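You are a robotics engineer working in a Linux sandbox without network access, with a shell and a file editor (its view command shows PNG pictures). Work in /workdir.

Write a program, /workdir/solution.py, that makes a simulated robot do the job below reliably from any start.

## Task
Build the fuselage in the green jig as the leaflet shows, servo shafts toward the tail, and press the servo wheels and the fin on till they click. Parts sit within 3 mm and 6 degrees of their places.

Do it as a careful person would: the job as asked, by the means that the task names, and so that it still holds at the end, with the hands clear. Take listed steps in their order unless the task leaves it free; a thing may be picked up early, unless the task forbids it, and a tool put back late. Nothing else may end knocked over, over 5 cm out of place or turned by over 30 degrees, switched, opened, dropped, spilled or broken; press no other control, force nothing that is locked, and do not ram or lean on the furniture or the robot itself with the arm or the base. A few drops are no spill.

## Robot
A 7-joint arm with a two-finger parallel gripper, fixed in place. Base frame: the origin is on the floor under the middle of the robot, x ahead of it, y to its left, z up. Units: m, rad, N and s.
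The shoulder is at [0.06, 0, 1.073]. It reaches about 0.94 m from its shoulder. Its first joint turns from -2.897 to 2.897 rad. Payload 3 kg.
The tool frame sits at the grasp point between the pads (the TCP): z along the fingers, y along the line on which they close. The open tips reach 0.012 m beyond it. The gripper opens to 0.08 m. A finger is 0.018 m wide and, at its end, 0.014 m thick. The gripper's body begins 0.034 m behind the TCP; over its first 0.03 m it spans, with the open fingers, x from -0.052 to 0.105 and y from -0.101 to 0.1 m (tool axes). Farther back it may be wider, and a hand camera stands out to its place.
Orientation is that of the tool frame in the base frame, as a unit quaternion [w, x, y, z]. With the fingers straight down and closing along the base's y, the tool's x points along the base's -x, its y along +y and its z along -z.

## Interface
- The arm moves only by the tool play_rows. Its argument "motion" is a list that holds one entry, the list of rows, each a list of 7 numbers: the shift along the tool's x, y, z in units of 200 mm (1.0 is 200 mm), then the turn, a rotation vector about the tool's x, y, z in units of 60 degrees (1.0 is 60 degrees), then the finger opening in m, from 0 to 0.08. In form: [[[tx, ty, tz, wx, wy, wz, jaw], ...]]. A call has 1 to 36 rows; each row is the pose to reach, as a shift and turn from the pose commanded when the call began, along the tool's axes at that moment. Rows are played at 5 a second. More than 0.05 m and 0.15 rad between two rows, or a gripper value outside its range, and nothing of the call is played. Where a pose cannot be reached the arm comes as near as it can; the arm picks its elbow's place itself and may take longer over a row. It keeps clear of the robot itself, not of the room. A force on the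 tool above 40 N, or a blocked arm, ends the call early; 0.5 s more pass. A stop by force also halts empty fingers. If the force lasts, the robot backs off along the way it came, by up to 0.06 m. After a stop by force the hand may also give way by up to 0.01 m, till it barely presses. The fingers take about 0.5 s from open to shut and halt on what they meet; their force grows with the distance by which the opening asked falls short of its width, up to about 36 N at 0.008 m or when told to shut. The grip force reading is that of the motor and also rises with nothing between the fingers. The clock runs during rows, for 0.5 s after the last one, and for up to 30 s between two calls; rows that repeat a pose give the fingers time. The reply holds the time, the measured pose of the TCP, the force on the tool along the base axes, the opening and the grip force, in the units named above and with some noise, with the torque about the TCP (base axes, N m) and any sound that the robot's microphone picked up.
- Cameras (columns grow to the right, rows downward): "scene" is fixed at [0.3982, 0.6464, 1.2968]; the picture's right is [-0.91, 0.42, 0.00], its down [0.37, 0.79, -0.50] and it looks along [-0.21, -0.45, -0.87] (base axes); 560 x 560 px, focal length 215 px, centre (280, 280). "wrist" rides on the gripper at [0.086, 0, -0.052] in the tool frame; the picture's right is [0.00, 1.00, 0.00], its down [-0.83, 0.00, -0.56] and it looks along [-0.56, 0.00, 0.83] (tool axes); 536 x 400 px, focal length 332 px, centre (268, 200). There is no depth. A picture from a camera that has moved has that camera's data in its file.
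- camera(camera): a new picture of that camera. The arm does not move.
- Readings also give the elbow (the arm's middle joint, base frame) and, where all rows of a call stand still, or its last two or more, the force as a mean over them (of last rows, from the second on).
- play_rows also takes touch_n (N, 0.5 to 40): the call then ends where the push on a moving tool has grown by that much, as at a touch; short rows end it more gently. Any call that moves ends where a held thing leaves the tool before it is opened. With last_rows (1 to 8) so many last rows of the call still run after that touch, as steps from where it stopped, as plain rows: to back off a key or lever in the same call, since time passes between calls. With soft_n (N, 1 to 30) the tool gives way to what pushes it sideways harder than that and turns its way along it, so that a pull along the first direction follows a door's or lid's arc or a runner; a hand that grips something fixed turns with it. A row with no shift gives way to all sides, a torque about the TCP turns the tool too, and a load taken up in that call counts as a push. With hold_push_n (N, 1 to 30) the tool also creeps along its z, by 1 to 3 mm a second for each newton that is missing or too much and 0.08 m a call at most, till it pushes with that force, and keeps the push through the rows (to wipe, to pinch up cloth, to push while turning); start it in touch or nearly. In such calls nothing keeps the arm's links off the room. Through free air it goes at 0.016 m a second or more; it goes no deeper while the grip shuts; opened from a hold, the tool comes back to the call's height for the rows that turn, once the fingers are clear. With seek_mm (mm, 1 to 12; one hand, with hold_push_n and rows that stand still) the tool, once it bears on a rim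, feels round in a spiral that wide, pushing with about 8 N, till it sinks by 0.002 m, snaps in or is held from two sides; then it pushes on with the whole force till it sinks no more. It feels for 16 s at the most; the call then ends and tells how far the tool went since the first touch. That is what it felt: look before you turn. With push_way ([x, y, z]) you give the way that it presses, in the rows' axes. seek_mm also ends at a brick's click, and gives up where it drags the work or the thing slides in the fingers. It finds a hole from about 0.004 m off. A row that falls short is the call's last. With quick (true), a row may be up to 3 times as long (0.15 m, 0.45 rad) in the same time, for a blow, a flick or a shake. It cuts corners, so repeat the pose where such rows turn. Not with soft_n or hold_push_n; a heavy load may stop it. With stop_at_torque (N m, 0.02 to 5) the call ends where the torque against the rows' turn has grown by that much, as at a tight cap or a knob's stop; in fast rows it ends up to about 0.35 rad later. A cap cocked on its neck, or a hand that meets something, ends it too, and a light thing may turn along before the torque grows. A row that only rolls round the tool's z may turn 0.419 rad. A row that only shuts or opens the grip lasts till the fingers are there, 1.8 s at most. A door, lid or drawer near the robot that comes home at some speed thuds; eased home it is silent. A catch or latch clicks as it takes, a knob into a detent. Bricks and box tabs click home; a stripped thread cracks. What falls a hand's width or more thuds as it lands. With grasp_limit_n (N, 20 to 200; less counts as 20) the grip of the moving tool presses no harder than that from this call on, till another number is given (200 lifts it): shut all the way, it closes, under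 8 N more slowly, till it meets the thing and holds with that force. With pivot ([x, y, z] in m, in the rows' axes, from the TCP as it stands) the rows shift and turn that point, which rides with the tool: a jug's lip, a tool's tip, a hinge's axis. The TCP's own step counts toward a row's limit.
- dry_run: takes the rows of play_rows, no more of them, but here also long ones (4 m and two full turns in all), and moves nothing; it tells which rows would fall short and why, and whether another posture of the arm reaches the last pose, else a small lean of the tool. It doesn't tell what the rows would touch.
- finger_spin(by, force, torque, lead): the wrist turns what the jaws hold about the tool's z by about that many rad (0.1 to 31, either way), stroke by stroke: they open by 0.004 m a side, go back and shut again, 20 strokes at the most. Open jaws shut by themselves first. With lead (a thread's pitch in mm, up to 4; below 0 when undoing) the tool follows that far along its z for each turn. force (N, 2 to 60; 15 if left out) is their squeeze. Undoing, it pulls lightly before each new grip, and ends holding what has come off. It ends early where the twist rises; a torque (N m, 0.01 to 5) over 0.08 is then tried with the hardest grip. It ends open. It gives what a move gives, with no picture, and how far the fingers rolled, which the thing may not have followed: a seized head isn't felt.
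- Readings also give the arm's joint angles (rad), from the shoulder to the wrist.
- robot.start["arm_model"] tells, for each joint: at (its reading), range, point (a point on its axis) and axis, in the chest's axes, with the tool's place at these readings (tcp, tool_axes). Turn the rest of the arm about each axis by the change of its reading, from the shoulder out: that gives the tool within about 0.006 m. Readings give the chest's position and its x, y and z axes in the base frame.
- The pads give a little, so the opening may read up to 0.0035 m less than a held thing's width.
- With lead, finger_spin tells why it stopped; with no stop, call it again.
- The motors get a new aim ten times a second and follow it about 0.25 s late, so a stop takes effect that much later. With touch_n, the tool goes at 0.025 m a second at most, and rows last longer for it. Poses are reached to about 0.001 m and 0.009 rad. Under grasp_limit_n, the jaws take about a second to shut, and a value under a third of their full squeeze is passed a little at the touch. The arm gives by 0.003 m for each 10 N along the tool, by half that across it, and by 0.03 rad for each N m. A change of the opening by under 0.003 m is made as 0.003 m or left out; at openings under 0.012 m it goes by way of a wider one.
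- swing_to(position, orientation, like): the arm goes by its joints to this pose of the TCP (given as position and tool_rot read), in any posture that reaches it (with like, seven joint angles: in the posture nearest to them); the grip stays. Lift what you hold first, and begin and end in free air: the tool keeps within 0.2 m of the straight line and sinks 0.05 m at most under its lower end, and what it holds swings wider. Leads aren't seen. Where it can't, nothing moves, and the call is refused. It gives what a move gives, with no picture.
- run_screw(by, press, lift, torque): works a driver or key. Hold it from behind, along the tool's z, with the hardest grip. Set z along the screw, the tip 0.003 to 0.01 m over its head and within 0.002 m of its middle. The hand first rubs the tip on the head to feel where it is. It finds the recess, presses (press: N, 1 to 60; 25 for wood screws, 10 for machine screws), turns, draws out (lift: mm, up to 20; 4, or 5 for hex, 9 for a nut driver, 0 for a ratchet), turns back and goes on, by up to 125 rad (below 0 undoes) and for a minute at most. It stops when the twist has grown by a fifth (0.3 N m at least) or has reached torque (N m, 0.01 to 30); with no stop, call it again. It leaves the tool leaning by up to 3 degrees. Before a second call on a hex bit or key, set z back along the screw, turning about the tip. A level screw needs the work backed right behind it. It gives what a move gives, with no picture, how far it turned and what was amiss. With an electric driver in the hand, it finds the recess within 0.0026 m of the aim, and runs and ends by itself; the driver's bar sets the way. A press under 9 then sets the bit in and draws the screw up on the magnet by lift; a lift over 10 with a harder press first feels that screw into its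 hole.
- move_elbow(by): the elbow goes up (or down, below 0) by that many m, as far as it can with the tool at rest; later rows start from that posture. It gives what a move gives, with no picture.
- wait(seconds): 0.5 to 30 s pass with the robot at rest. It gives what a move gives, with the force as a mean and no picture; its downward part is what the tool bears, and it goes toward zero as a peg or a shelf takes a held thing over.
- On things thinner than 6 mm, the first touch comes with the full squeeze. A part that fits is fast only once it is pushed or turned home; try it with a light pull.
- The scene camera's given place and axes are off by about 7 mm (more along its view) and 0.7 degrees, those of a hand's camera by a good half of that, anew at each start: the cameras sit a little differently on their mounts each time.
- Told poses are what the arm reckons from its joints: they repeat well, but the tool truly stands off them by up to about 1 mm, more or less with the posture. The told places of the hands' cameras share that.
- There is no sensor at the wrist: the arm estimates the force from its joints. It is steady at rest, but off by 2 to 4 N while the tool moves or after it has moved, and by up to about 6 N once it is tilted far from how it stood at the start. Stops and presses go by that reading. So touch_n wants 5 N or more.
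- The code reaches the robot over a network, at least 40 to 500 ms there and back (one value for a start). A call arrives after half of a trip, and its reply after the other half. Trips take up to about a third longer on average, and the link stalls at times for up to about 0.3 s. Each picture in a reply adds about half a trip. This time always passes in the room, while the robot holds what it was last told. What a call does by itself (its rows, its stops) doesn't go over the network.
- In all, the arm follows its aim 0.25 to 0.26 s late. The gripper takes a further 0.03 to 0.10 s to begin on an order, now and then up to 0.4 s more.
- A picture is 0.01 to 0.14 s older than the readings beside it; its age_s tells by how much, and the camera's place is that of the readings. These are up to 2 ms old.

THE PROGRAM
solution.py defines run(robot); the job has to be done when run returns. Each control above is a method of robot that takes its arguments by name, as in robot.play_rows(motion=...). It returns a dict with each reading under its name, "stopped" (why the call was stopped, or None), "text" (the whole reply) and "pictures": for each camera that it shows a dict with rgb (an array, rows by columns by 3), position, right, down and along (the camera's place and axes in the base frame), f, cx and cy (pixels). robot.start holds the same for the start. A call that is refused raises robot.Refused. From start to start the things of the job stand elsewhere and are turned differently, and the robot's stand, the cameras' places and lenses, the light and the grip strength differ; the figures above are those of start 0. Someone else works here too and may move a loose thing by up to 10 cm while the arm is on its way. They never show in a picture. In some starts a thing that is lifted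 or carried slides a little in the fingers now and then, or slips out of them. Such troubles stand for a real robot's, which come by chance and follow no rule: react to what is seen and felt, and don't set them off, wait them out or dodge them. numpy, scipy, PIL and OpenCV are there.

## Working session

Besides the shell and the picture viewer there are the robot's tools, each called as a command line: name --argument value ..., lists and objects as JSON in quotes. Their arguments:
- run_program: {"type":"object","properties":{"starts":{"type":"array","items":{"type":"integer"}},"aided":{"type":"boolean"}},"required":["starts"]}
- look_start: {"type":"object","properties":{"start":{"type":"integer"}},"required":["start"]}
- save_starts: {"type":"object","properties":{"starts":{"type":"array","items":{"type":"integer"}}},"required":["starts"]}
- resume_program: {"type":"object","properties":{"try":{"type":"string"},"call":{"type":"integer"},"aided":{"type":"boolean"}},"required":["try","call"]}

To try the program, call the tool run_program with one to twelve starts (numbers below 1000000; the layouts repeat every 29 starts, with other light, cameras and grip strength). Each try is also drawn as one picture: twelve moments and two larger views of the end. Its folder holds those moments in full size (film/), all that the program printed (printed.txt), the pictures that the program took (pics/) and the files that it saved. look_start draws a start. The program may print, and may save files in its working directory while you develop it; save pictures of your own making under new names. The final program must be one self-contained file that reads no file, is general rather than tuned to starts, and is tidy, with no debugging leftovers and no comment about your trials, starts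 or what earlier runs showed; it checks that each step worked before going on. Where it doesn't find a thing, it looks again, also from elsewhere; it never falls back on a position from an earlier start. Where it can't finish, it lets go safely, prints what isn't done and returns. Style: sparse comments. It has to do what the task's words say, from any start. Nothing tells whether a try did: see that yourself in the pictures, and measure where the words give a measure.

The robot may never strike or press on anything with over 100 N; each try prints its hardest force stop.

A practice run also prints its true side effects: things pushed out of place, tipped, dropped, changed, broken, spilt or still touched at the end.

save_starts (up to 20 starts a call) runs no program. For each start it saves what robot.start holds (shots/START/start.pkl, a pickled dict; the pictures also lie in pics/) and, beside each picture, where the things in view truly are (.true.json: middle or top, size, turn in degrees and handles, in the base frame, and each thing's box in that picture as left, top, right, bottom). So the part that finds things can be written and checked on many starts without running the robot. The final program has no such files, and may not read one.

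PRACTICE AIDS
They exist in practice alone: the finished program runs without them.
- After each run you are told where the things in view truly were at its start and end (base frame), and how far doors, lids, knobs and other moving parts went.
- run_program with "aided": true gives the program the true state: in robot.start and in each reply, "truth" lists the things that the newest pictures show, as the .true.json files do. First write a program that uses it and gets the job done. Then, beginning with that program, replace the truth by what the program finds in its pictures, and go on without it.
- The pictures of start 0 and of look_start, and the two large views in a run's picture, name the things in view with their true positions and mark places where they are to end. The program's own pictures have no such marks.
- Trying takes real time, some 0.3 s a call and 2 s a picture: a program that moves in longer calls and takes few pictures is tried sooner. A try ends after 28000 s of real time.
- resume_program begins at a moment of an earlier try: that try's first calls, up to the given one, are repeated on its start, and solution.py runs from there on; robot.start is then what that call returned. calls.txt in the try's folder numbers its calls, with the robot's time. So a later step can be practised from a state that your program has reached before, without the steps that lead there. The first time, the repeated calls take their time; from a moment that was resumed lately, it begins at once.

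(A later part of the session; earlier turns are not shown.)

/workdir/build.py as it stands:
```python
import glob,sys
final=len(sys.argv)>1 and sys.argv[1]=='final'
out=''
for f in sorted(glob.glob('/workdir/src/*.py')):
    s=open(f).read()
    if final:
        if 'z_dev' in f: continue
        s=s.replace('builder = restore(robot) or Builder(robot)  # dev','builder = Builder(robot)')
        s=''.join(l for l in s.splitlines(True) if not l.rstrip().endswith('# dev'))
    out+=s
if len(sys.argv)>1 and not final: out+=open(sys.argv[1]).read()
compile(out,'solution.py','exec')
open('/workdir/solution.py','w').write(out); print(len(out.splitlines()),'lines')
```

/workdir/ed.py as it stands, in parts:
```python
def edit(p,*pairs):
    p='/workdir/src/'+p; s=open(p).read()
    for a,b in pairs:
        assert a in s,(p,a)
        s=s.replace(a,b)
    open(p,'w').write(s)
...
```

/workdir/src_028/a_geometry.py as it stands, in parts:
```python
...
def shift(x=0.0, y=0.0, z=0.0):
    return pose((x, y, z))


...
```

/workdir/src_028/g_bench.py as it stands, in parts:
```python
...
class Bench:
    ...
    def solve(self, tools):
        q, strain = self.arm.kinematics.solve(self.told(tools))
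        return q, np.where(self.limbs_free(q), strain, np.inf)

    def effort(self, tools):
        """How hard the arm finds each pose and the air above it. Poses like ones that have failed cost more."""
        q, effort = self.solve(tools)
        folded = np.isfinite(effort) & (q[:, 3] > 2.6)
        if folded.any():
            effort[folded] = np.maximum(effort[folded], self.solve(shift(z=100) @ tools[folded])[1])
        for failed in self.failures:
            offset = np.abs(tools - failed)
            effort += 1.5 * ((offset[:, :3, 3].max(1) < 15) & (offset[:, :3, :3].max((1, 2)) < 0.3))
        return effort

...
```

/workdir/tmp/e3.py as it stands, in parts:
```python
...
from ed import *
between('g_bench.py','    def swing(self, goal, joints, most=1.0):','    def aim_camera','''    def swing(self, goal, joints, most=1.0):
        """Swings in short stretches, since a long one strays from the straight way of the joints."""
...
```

```bash
cd /workdir && cat src/c_edges.py src/c_search.py
```

```text
# ---------------------------------------------------------------- pictures

class View:
    """A picture, the pose of its camera, and the bodies of the hand that show in it."""

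    def __init__(self, picture, camera, hand=()):
        self.rgb = np.asarray(picture['rgb'])
        self.f = picture['f']
        self.centre = np.array([picture['cx'], picture['cy']]) - 0.5
        self.size = np.array(self.rgb.shape[1::-1])
        self.camera = camera
        self.hand = list(hand)
        self.smooth = cv2.GaussianBlur(self.rgb.astype(np.float32), (0, 0), 0.6)

    def project(self, points):
        c = (points - self.camera[:3, 3]) @ self.camera[:3, :3]
        return c[..., :2] / np.maximum(c[..., 2:], 1e-3) * self.f + self.centre

    def rays(self, pixels):
        flat = (np.asarray(pixels, float) - self.centre) / self.f
        return np.concatenate([flat, np.ones_like(flat[..., :1])], -1) @ self.camera[:3, :3].T

    def at_height(self, pixels, z):
        rays, eye = self.rays(pixels), self.camera[:3, 3]
        return eye + rays * (z - eye[2]) / np.minimum(rays[..., 2:], -1e-3)

    def inside(self, pixels, border=3):
        return ((pixels > border) & (pixels < self.size - 1 - border)).all(-1)

    def visible(self, points, bodies, slack=0.4):
        """Which points are in the picture and not behind one of the (shape, pose) bodies."""
        pixels = self.project(points)
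        shown = self.inside(pixels)
        for shape, T in [(s, self.camera @ T) for s, T in self.hand] + list(bodies):
            back = inv(T)
            eye, local = apply(back, self.camera[:3, 3]), apply(back, points)
            for prism in shape.prisms:
                outline = self.project(apply(T, prism.corners))
                near = shown & ((pixels >= outline.min(0)) & (pixels <= outline.max(0))).all(1)
                if near.any():
                    shown[near] = ~prism.hides(local[near], eye, slack)
        return shown


def sample(image, pixels):
    flat = pixels.reshape(len(pixels), -1, 2).astype(np.float32)
    values = cv2.remap(image, flat, None, cv2.INTER_LINEAR, borderMode=cv2.BORDER_REPLICATE)
    return values.reshape(pixels.shape[:-1] + image.shape[2:])


def contours(shape, eye, creases=True):
    """The edge samples that face an eye: indices, points, and whether they are on the rim."""
    sight = unit(eye - shape.points)
    d1, d2 = (shape.n1 * sight).sum(1), (shape.n2 * sight).sum(1)
    rim = (d1 > 0) != (d2 > 0)
    crease = (d1 > 0.08) & (d2 > 0.08) & (shape.bend < 0.87) & creases
    index = np.flatnonzero(rim | crease)
    rim, radius = rim[index], shape.radius[index, None]
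    both = (shape.n1 + shape.n2)[index] / (1 + shape.bend[index, None])
    out = unit(np.cross(shape.tangent[index], sight[index]))
    out *= np.where((out * both).sum(1) < 0, -1, 1)[:, None]
    points = shape.points[index] + radius * (np.where(rim[:, None], out, unit(both)) - both)
    return index, points, out, rim


class Trace:
    """Where a body's edges should be in a view, and the steps in colour found near them."""

    def __init__(self, view, shape, T, others=(), most=700):
        self.view = view
        index, points, out, rim = contours(shape, apply(inv(T), view.camera[:3, 3]))
        placed = apply(T, points)
        pixels = view.project(placed)
        along = view.project(placed + shape.tangent[index] @ T[:3, :3].T * 0.1) - pixels
        keep = view.inside(pixels) & (np.linalg.norm(along, axis=1) * 10 * shape.length[index] > 1.5)
        self.stride = 1 + int(keep.sum() // (2 * most))
        keep &= np.arange(len(keep)) % self.stride == 0
        keep[keep] = view.visible(placed[keep], [(shape, T), *others])
        self.index, self.points, self.rim = index[keep], points[keep], rim[keep]
        self.pixels, self.along = pixels[keep], unit(along[keep])
        self.normal = self.along @ np.array([[0, -1], [1, 0]])
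        outward = view.project(placed[keep] + out[keep] @ T[:3, :3].T * 0.1) - self.pixels
        self.normal *= np.where((self.normal * outward).sum(1) < 0, -1, 1)[:, None]
        self.paint = shape.paint[self.index]
        self.weight = np.minimum(shape.share[self.index], 1) * np.where(self.rim, 1, 0.5)

    def __len__(self):
        return len(self.index)

    def search(self, reach, peaks=4):
        """Finds the clearest steps in colour across each edge sample."""
        offsets = np.arange(-reach - 1.5, reach + 1.6, 0.5)
        line = self.pixels[:, None] + offsets[:, None] * self.normal[:, None]
        left, mid, right = (sample(self.view.smooth, line + s * self.along[:, None]) for s in (-1.3, 0, 1.3))
        colour = (left + mid + right) / 3
        slope = np.linalg.norm(colour[:, 2:] - colour[:, :-2], axis=2)
        sideways = np.linalg.norm(left - right, axis=2)[:, 2:-2] / 2.6
        a, b, c = slope[:, :-2], slope[:, 1:-1], slope[:, 2:]
        contrast = b / (colour[:, 2:-2].mean(2) + 25)
        strength = contrast ** 2 / (contrast ** 2 + 0.09 ** 2) * b ** 2 / (b ** 2 + 6 * sideways ** 2 + 4)
        strength *= (b > a) & (b >= c) & self.view.inside(line[:, 2:-2], 1)
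        place = offsets[2:-2] + 0.25 * (a - c) / np.minimum(a + c - 2 * b, -1e-6)
        best = np.argsort(-strength * (1 + contrast) / (1 + (offsets[2:-2] / reach) ** 2), axis=1)[:, :peaks]
        self.found = np.clip(np.take_along_axis(place, best, 1), -reach - 1, reach + 1)
        self.strength = np.take_along_axis(strength, best, 1)

    def match(self, T, spread):
        """Per sample: the distance to the likeliest step, and how much it counts."""
        moved = ((self.view.project(apply(T, self.points)) - self.pixels) * self.normal).sum(1)
        gaps = self.found - moved[:, None]
        likely = self.strength * np.exp(-0.5 * (gaps / spread) ** 2)
        total = likely.sum(1)
        self.fit = likely.max(1)
        return (likely * gaps).sum(1) / (total + 1e-9), self.weight * total / (total + 0.25)

    def jacobian(self, T):
        """Pixels across each edge for a step of the body along its own axes."""
        to_camera = inv(self.view.camera) @ T
        c = apply(to_camera, self.points)
        depth = c[:, 2:]
        gain = np.c_[self.normal, -(self.normal * c[:, :2] / depth).sum(1)] * self.view.f / depth
        gain = gain @ to_camera[:3, :3]
        return np.c_[gain, np.cross(self.points, gain)]


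class Fit:
    """A body's pose, refined till its edges lie on those in the views."""

    def __init__(self, shape, guess, views, others=(), prior=None, reaches=(8, 4, 2.5), start=None):
        prior = stiffness(10, 10) if prior is None else prior
        self.pose = T = guess if start is None else start
        self.score, self.samples, self.information = 0.0, 0.0, np.zeros((6, 6))
        for reach in reaches:
            self.traces = [t for t in (Trace(v, shape, T, others) for v in views) if len(t) > 3]
            if not self.traces:
                return
            for trace in self.traces:
                trace.search(reach)
            for spread in np.geomspace(reach / 2, max(reach / 5, 0.6), 6):
                H, g = np.zeros((6, 6)), np.zeros(6)
                for trace in self.traces:
                    gap, weight = trace.match(T, spread)
                    J = trace.jacobian(T)
                    weighted = J.T * weight / (0.5 + spread) ** 2
                    H += weighted @ J
                    g += weighted @ gap
                T = nudged(T, np.linalg.solve(H + prior, 1.3 * g + prior @ difference(T, guess)))
        for trace in self.traces:
            trace.match(T, 0.9)
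        self.pose, self.information = T, H
        self.samples = sum(t.weight.sum() for t in self.traces)
        self.score = sum(t.weight @ t.fit for t in self.traces) / self.samples


# ---------------------------------------------------------------- looking for parts

# log of red over green, of blue over green, and of brightness, all against the table's
PAINTS = {'table': (0, 0, 0), 'paper': (0.02, -0.05, 0), 'green': (-0.24, -0.16, -0.55), 'floor': (0.14, -0.27, 0),
          'rack': (0.29, -0.4, -0.9), 'wood': (0.18, -0.3, -0.5), 'ply': (0.37, -0.53, -0.7),
          'dowel': (0.3, -0.5, -0.4), 'black': (0, 0.01, -1.35), 'grey': (-0.02, 0.02, -0.7),
          'white': (0.04, -0.03, -0.2), 'red': (1.2, -0.13, -0.85), 'navy': (-0.2, 0.3, -1.4),
          'blue': (-0.19, 0.53, -1.1), 'yellow': (0.23, -1.3, -0.8), 'burnt': (0.38, -0.33, -1.3)}
LABELS = {paint: k for k, paint in enumerate([*PAINTS, 'beyond', 'hand'])}
RANDOM = np.random.default_rng(0)


class Clues:
    """A view at half size, compared with the bodies that are known to be in it."""

    def __init__(self, view, bodies):
        self.view = view
        small = cv2.resize(view.smooth, None, fx=0.5, fy=0.5, interpolation=cv2.INTER_AREA)
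        self.labels = np.full(small.shape[:2], LABELS['beyond'], np.uint8)
        self.outlines = np.zeros_like(self.labels)
        self.add([(TABLE, np.eye(4)), (FIXTURES, np.eye(4)), *bodies])
        logs = np.log(small + 6)
        light = logs.mean(2)
        known = self.labels < len(PAINTS)
        expected = np.array([*PAINTS.values(), (0, 0, 0), (0, 0, 0)], np.float32)[self.labels]
        tones = np.dstack([logs[..., 0] - logs[..., 1], logs[..., 2] - logs[..., 1], light])
        plain = np.isin(self.labels, [LABELS[p] for p in ('table', 'green', 'floor')]) & (small.max(2) < 250)
        self.tones = tones - np.median((tones - expected)[plain if plain.sum() > 300 else ...].reshape(-1, 3), 0)
        self.noise = 0.9 / np.exp(light)
        shade = np.where(known, self.tones[..., 2] - expected[..., 2], -0.2)
        window = int(view.f * 22 / max(view.camera[2, 3], 100)) * 2 + 1
        self.tones[..., 2] -= (cv2.medianBlur(np.clip(shade * 50 + 170, 0, 255).astype(np.uint8), window) - 170.0) / 50
        dx, dy = (cv2.Sobel(np.log(view.smooth + 20), -1, *way) / 8 for way in ((1, 0), (0, 1)))
        slant = np.dstack([(dy * dy - dx * dx).sum(2), -2 * (dx * dy).sum(2)])
        slant /= (np.linalg.norm(slant, axis=2) + 0.07 ** 2)[..., None]
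        self.slant = cv2.resize(slant, None, fx=0.5, fy=0.5, interpolation=cv2.INTER_AREA)

    def add(self, bodies):
        view = self.view
        prisms = [(apply(T, p.corners)[:, 2].max(), p, T) for shape, T in bodies for p in shape.prisms]
        fingers = [(1e3, p, view.camera @ T) for shape, T in view.hand for p in shape.prisms]
        for _, prism, T in sorted(prisms, key=lambda entry: entry[0]) + fingers:
            faces = self.faces(prism, T)
            cv2.fillPoly(self.outlines, faces[:len(prism.rings)], 0, shift=2)
            for face in faces[len(prism.rings):]:
                cv2.fillPoly(self.labels, [face], LABELS[prism.side_paint], shift=2)
            cv2.fillPoly(self.labels, faces[:len(prism.rings)], LABELS[prism.paint], shift=2)
            cv2.polylines(self.outlines, faces, True, 1, 2, shift=2)
        self.maps = {}

    def faces(self, prism, T):
        """The rings of the near end, then the near sides, in quarters of the small picture's pixels."""
        to_camera = inv(self.view.camera) @ T
        eye = inv(to_camera)[:3, 3] @ prism.axes
        near = prism.hi if eye[2] > prism.lo else prism.lo
        ends = [[prism.lift(corner, w) for corner in (prism.a, prism.b)] for w in (prism.lo, prism.hi)]
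        sides = np.stack([*ends[0], *ends[1][::-1]], 1)[((eye[:2] - prism.a) * prism.normal).sum(1) > 0]
        polygons = [apply(to_camera, face) for face in [*(prism.lift(ring, near) for ring in prism.rings), *sides]]
        return [((c[:, :2] / c[:, 2:] * self.view.f + self.view.centre - 0.5) * 2).astype(np.int32)
                for c in map(in_front, polygons)]

    def density(self, paint):
        tone = np.array(PAINTS[paint], np.float32)
        depth = np.linalg.norm(tone[:2])
        u, v = tone[:2] / depth if depth else (1, 0)
        a, b, light = (self.tones - tone).transpose(2, 0, 1)
        gloss = 0.3 if paint in ('red', 'navy', 'blue', 'yellow') else 0.13
        base = 0.012 if paint == 'table' else 0.02
        spreads = (base + gloss * depth + self.noise, base + gloss * depth / 4 + self.noise,
                   0.16 if paint == 'table' else 0.25 if paint in ('rack', 'green', 'floor', 'paper') else 0.4)
        misfit = sum((x / s) ** 2 for x, s in zip((a * u + b * v, b * u - a * v, light), spreads))
        return (1 + misfit / 6) ** -4.5 / (15 * spreads[0] * spreads[1] * spreads[2])

    def evidence(self, paint):
        """From -1 to 1: how much better the paint explains each pixel than what is known to be there."""
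        if 'known' not in self.maps:
            known = np.zeros(self.labels.shape, np.float32)
            for name, label in LABELS.items():
                there = cv2.dilate((self.labels == label).astype(np.uint8), np.ones((3, 3), np.uint8))
                if name in PAINTS and there.any():
                    known = np.maximum(known, self.density(name) * there)
            self.maps['known'] = known
        if paint not in self.maps:
            own, known = self.density(paint), self.maps['known']
            trust = np.ones(len(LABELS), np.float32)
            trust[[LABELS['paper'], LABELS['beyond'], LABELS['hand']]] = 0.5, 0.3, 0
            trust[[LABELS['table'], LABELS['paper']]] *= 0.35 if paint == 'white' else 1
            self.maps[paint] = (own - known - 0.1) / (own + known + 0.2) * trust[self.labels]
        return self.maps[paint]

    def layers(self, paints, blur):
        """The paints' evidence and the unexplained edges, blurred by some mm, with an empty border."""
        fresh = np.where(self.labels == LABELS['hand'], 0, 1 - 0.6 * self.outlines)[..., None].astype(np.float32)
        stack = np.dstack([*(self.evidence(p) for p in paints), self.slant * fresh])
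        sigma = max(0.5, blur * self.view.f / 2 / max(self.view.camera[2, 3], 100))
        stack = cv2.GaussianBlur(stack, (0, 0), sigma)
        stack[..., -2:] *= 0.7 + 1.2 * sigma
        return np.pad(stack, ((1, 1), (1, 1), (0, 0)))


def in_front(polygon, near=20):
    """A polygon in a camera's axes, cut off where it comes too near."""
    ahead = polygon[:, 2] > near
    if ahead.all():
        return polygon
    kept = []
    for a, b in zip(polygon, np.roll(polygon, -1, 0)):
        kept += [a] if a[2] > near else []
        kept += [a + (b - a) * (near - a[2]) / (b[2] - a[2])] if (a[2] > near) != (b[2] > near) else []
    return np.array(kept or [(-1e3, 0, near)])


class Scorer:
    """Rates many poses of a shape at once by a few of its surface and edge points."""

    def __init__(self, shape, clues, blur, count):
        paints = sorted(set(shape.skin_paint))
        skin = RANDOM.choice(len(shape.skin), count)
        share = shape.share * np.where(shape.bend < 0.87, 1, 0.15)
        edge = RANDOM.choice(len(shape.points), count, p=share / share.sum())
        self.points = np.c_[np.vstack([shape.skin[skin], shape.points[edge]]), np.ones(2 * count)].T.astype(np.float32)
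        normals = np.vstack([shape.skin_normal[skin], shape.n1[edge], shape.n2[edge]])
        feet = np.vstack([shape.skin[skin], shape.points[edge], shape.points[edge]])
        self.planes = np.c_[normals, -(normals * feet).sum(1)].T.astype(np.float32)
        self.tangent = shape.tangent[edge].T.astype(np.float32)
        self.sharp = (shape.bend[edge] < 0.87) * np.float32(0.4)
        self.paint = np.searchsorted(paints, shape.skin_paint[skin])
        self.layers = [(c.view, c.layers(paints, blur)) for c in clues]
        self.middle, self.count = shape.middle, count

    def __call__(self, poses):
        total, views, n = np.zeros(len(poses)), np.zeros(len(poses)), self.count
        middles = place_all(poses, self.middle[None])[:, 0]
        for view, layers in self.layers:
            shown = np.flatnonzero(view.inside(view.project(middles), -40))
            to_camera = (inv(view.camera) @ poses[shown])[:, :3].astype(np.float32)
            x, y, z = (to_camera @ self.points).transpose(1, 0, 2)
            z = np.maximum(z, 20)
            x, y = x / z, y / z
            rows, columns, depth = layers.shape
            cell = (np.clip(y * (view.f / 2) + (view.centre[1] + 2.5) / 2, 0, rows - 1).astype(np.int32) * columns
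                    + np.clip(x * (view.f / 2) + (view.centre[0] + 2.5) / 2, 0, columns - 1).astype(np.int32)) * depth
            eye = -np.einsum('nij,ni->nj', to_camera[..., :3], to_camera[..., 3])
            facing = (eye @ self.planes[:3] + self.planes[3]) / np.linalg.norm(eye - self.middle, axis=1)[:, None]
            flat = layers.ravel()
            colour = flat[cell[:, :n] + self.paint]
            tx, ty, tz = (to_camera[..., :3] @ self.tangent).transpose(1, 0, 2)
            tx, ty = tx - x[:, n:] * tz, ty - y[:, n:] * tz
            slant = ((tx * tx - ty * ty) * flat[cell[:, n:] + depth - 2]
                     + 2 * tx * ty * flat[cell[:, n:] + depth - 1]) / (np.hypot(tx, ty) + 1e-6)
            one, other = facing[:, n:2 * n] > 0, facing[:, 2 * n:] > 0
            total[shown] += (4 * (colour * np.maximum(facing[:, :n], 0)).mean(1)
                             + 2.5 * (slant * ((one != other) + (one & other) * self.sharp)).mean(1))
            views[shown] += (colour != 0).mean(1)
        return total / (views + 0.7)


def proposals(shape, clues, count):
    """Random resting poses that put the shape over pixels of its own paint."""
    names, areas = np.unique(shape.skin_paint, return_counts=True)
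    paint = names[areas.argmax()]
    odds = [(np.maximum(cv2.blur(c.evidence(paint), (2, 2)) - 0.3, 0) + 0.01 * (1 - c.outlines) * (c.labels == 0)
             * np.linalg.norm(c.slant, axis=2) ** 2 + 1e-6).ravel() * (c.labels.ravel() < len(PAINTS)) for c in clues]
    source = RANDOM.choice(len(clues), count, p=unit(np.sqrt([float(o.sum()) + 1e-9 for o in odds])) ** 2)
    faces = np.array([(0, 0, 0)] * 9 + [(1, 0, 0), (-1, 0, 0)] * 2 + [(0, 1, 0), (0, -1, 0), (2, 0, 0)]) * math.pi / 2
    lean = RANDOM.normal(size=(count, 3)) * (0.4, 0.4, 0) * RANDOM.choice([0, 0, 0.3, 1], (count, 1))
    axes = (Rotation.from_rotvec(RANDOM.uniform(0, 2 * math.pi, (count, 1)) * EZ) * Rotation.from_rotvec(lean)
            * Rotation.from_rotvec(RANDOM.choice(faces, count))).as_matrix()
    poses = np.tile(np.eye(4), (count, 1, 1))
    poses[:, :3, :3] = axes
    rest = np.where(RANDOM.random(count) < 0.85, RANDOM.choice([0, 0, 4, 4, 8, 16], count), RANDOM.uniform(0, 80, count))
    poses[:, 2, 3] = rest - (axes[:, 2] @ shape.corners.T).min(1)
    spots = np.einsum('nij,nj->ni', axes, RANDOM.choice(shape.skin[shape.skin_paint == paint], count))
    for k, (clue, chance) in enumerate(zip(clues, odds)):
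        mine = source == k
        cells = np.searchsorted(np.cumsum(chance, dtype=float), RANDOM.random(mine.sum()) * chance.sum(dtype=float))
        pixels = np.c_[cells % clue.labels.shape[1], cells // clue.labels.shape[1]] * 2 + 0.5
        heights = (poses[mine, 2, 3] + spots[mine, 2])[:, None]
        poses[mine, :2, 3] = (clue.view.at_height(pixels, heights) - spots[mine])[:, :2]
    middles = place_all(poses, shape.middle[None])[:, 0, :2]
    return poses[((middles > TABLE.low[:2]) & (middles < TABLE.high[:2])).all(1)]


def climb(shape, poses, clues, level=False):
    """Improves the best of many poses by ever smaller random steps, and returns the few that lead."""
    half = (shape.high - shape.low) / 2
    arms = np.sqrt((half ** 2).sum() - half ** 2) + 4
    pace = min(6.0, 2.5 + half.max() / 20)
    scorer = Scorer(shape, clues, 0.6 * pace, 48)
    scores = scorer(poses)
    for k, (kept, tries, size) in enumerate([(120, 10, 1), (60, 14, 1), (36, 20, 0.8), (24, 24, 0.6), (16, 30, 0.45),
                                             (12, 36, 0.3), (8, 40, 0.2), (8, 40, 0.15)]):
        if k == 3:
            scorer = Scorer(shape, clues, 1.0, 150)
        poses = poses[np.argsort(-scores)[:kept]]
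        steps = RANDOM.normal(size=(len(poses), tries, 6)) * (RANDOM.random((len(poses), tries, 6)) < 0.5) * pace * size
        steps[:, 0] = 0
        steps = steps.reshape(-1, 6)
        children = np.repeat(poses, tries, 0)
        middles = place_all(children, shape.middle[None])[:, 0] + steps[:, :3] * (1, 1, 0.6 * (not level))
        if level:
            children[:, :3, :3] = Rotation.from_rotvec(steps[:, 5:] / arms[2] * EZ).as_matrix() @ children[:, :3, :3]
        else:
            children[:, :3, :3] = children[:, :3, :3] @ Rotation.from_rotvec(steps[:, 3:] / arms).as_matrix()
        children[:, :3, 3] = middles - children[:, :3, :3] @ shape.middle
        scores = scorer(children).reshape(-1, tries)
        poses, scores = children[np.arange(len(poses)) * tries + scores.argmax(1)], scores.max(1)
    order = np.argsort(-scores)
    return poses[order], scores[order]


CUBE_TURNS = [pose(axes=R) for R in Rotation.create_group('O').as_matrix()]


def agreement(shape, T, clues, others):
    """From -1 to 1: how well the colours in the views go with the shape at this pose."""
    picks = np.arange(0, len(shape.skin), 1 + len(shape.skin) // 500)
    points, normals, paints = apply(T, shape.skin[picks]), shape.skin_normal[picks] @ T[:3, :3].T, shape.skin_paint[picks]
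    total, area = 0.0, 1.0
    for clue in clues:
        facing = (unit(clue.view.camera[:3, 3] - points) * normals).sum(1)
        shown = facing > 0.25
        shown[shown] = clue.view.visible(points[shown], [(shape, T), *others])
        for paint in set(paints[shown]):
            mine = shown & (paints == paint)
            total += facing[mine] @ sample(clue.evidence(paint), clue.view.project(points[mine]) / 2 - 0.25)
            area += facing[mine].sum()
    return total / area


def best_views(clues, shape, T, count=4):
    """The views that show most of a body, and from nearest."""
    points = apply(T, shape.skin[::1 + len(shape.skin) // 40])

    def worth(clue):
        return clue.view.visible(points, []).mean() ** 2 / np.linalg.norm(clue.view.camera[:3, 3] - points.mean(0))

    return sorted([c for c in clues if worth(c) > 0], key=worth)[-count:]


class Sighting:
    """A pose of a shape, fitted to the views and rated by its edges and colours."""

    def __init__(self, shape, guess, clues, others, prior=None, reaches=(5, 3, 2.5)):
        fit = Fit(shape, guess, [c.view for c in clues], others, prior, reaches)
        self.pose, self.prior, self.edges = fit.pose, prior, fit.score * fit.samples / (fit.samples + 5)
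        self.colours = agreement(shape, fit.pose, clues, others)
        self.quality = self.edges + 0.4 * self.colours

    @property
    def found(self):
        return self.quality > 0.42 and self.edges > 0.24 and self.colours > -0.15


def tool_prior(hold, mm, degrees):
    """How well a body's pose is known, given in the axes of the frame that holds it."""
    carry = adjoint(hold)
    return carry.T @ stiffness(mm, degrees) @ carry


def levelled(shape, T):
    """The pose turned about the shape's middle so that it lies on its nearest face."""
    k = np.abs(T[2, :3]).argmax()
    up = T[:3, k] * np.sign(T[2, k])
    middle = apply(T, shape.middle)
    return pose(middle, rotation(unit(np.cross(up, EZ)) * math.acos(min(up[2], 1)))) @ shift(*-middle) @ T


def rested(shape, T, room):
    """The pose lying flat on what is under it, or None where that is not level ground."""
    T = levelled(shape, T)
    points = apply(T, shape.cloud)
    bottom = points[:, 2].min()
    ground = room.height(points[points[:, 2] < bottom + 0.5], 2)
    level = np.median(ground)
    return shift(z=level - bottom) @ T if abs(level - bottom) < 9 and (np.abs(ground - level) < 0.3).mean() > 0.55 else None


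def misplacement(shape, T, others, room):
    """Roughly in mm: how far a pose floats over all else, or is sunk into it."""
    picks = slice(0, None, 1 + len(shape.skin) // 150)
    core = apply(T, shape.skin[picks] - 1.3 * shape.skin_normal[picks])
    sunk = np.any([other.contains(apply(inv(place), core)) for other, place in others], 0).mean()
    floating, lowest = room.gap([T], shape.cloud, 3)[0], apply(T, shape.corners)[:, 2].min()
    return max(floating - 2, 0) + max(-lowest - 1.5, 0) + 30 * sunk


def settle(shape, guesses, clues, others, room):
    """The best sighting near one of the guesses. Lying flat and being upright count in its favour."""
    ranked = []
    for guess in guesses:
        near = best_views(clues, shape, guess, 5)
        free = Sighting(shape, guess, near, others, stiffness(3, 8))
        ranked.append((0, free))
        flat = rested(shape, free.pose, room) if (shape.high - shape.low).max() < 90 else None
        if flat is not None:
            prior = tool_prior(pose(axes=flat[:3, :3]), (3, 3, 0.12), (0.25, 0.25, 8))
            ranked.append((0.07, Sighting(shape, flat, near, others, prior, (8, 4, 2.5))))
    for _, seen in ranked:
        seen.quality -= 0.025 * misplacement(shape, seen.pose, others, room)
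    return max(ranked, key=lambda entry: entry[0] + entry[1].quality + 0.03 * entry[1].pose[2, 2])[1]


def label_upright(shape, T, views, others):
    """From -1 to 1: how clearly the bold heading of a box's label is toward its top."""
    x, y, z = shape.high
    u, v = np.meshgrid(np.arange(3 - x, x - 3, 0.4), np.linspace(3 - z, z - 3, int(5 * z)))
    band = np.sign(v) * (np.abs(v) > z - 14)
    lead, total = 0.0, 0.004
    for view, sign in itertools.product(views, (-1, 1)):
        points = apply(T, np.dstack([u, np.full(u.shape, sign * y), v]))
        facing = sign * unit(view.camera[:3, 3] - T[:3, 3]) @ T[:3, 1]
        if facing > 0.2:
            shown = view.visible(points.reshape(-1, 3), others).reshape(u.shape)
            light = np.log(sample(view.smooth[..., 1], view.project(points)) + 10)
            ink = cv2.morphologyEx(light, cv2.MORPH_BLACKHAT, np.ones((1, 13))) * (shown & shown[::-1]) * facing
            lead, total = lead + (ink * band).mean(), total + (ink * band ** 2).mean()
    return lead / total


def search(shape, clues, others, room, hints=()):
    """The best sighting of a shape anywhere in the views."""
    poses, _ = climb(shape, np.array([*proposals(shape, clues, 5000), *hints] or [np.eye(4)]), clues)
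    about = [shift(*shape.middle) @ R @ shift(*-shape.middle) for R in CUBE_TURNS]
    near = best_views(clues, shape, poses[0], 5)
    turned = np.array([poses[0] @ R for R in about])
    upright, _ = climb(shape, turned[turned[:, 2, 2] > 0.5], near)
    turned, _ = climb(shape, turned, near)
    leaders = []
    for T in [*hints, *turned[:3], upright[0], *poses[:3]]:
        if all(max(apart(T, other)) > 3 for other in leaders):
            leaders.append(T)
    return settle(shape, leaders, clues, others, room)
```

```bash
cd /workdir && python3 - <<'EOF'
from ed import *
edit('g_bench.py',("""        folded = np.isfinite(effort) & (q[:, 3] > 2.6)
        if folded.any():
            effort[folded] = np.maximum(effort[folded], self.solve(shift(z=100) @ tools[folded])[1])""",
"""        tight = np.isfinite(effort) & ((q[:, 3] > 2.6) | (effort > 0.6))
        if tight.any():
            effort[tight] = np.maximum(effort[tight], self.solve(shift(z=100) @ tools[tight])[1])"""))
EOF
python3 build.py; export OMP_NUM_THREADS=1 PYTHONWARNINGS=ignore; (timeout 560 python3 sim.py 0 11 > tmp/a.txt 2>&1 &  timeout 560 python3 sim.py 8 25 > tmp/b.txt 2>&1; wait); cut -c1-150 tmp/a.txt tmp/b.txt; ls STOP DROP
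```

```text
2535 lines
0 41s
   aside boom (-80.0 -50.0 8.0|-90.0 0.0 0.0) (-40.0 0.0 10.0|0.0 0.0 180.0) 10 24.00 24.00 False 5.32
   aside battery (295.0 -95.0 11.0|0.0 0.0 -90.0) (0.0 -6.0 0.0|-90.0 -90.0 0.0) 62.00 76.00 76.00 False 10.39
   aside battery (280.0 -95.0 18.3|180.0 0.0 -15.0) (0.0 -15.6 9.0|90.0 -60.0 180.0) 62.00 76.00 76.00 False 7.52
11 45s
   aside boom (-80.0 -50.0 8.0|-90.0 0.0 0.0) (80.0 0.0 10.0|180.0 0.0 180.0) 10 24.00 24.00 False 5.91
   aside receiver (445.0 100.0 21.9|-60.0 0.0 8.0) (0.0 16.1 13.5|90.0 50.0 180.0) 26.00 40.00 40.00 False 7.11
   aside hatch (-50.0 -168.8 10.0|-90.0 8.0 0.0) (15.6 0.0 22.0|180.0 40.0 180.0) 36 58.00 50.00 True 9.14
8 37s
   aside battery (-80.0 -185.0 16.0|-90.0 0.0 0.0) (-17.4 0.0 20.7|180.0 40.0 180.0) 22.00 44.00 36.00 True 9.13
   aside servo (-64.8 -199.7 5.9|150.0 0.0 90.0) (0.0 9.0 1.0|-90.0 90.0 0.0) 32 46.00 46.00 False 13.46
   aside servo (-20.0 -200.1 17.0|30.0 0.0 15.0) (0.0 9.7 1.8|90.0 50.0 180.0) 32 46.00 46.00 False 9.10
25 35s
   aside boom (415.0 220.0 8.0|-60.0 0.0 0.0) (-8.6 0.0 7.9|0.0 10.0 180.0) 10 24.00 24.00 False 4.59
   aside hatch (-50.0 -168.8 10.0|-90.0 8.0 0.0) (-8.4 0.0 22.0|180.0 40.0 180.0) 36 50.00 50.00 True 7.67
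ls: cannot access 'STOP': No such file or directory
ls: cannot access 'DROP': No such file or directory
```

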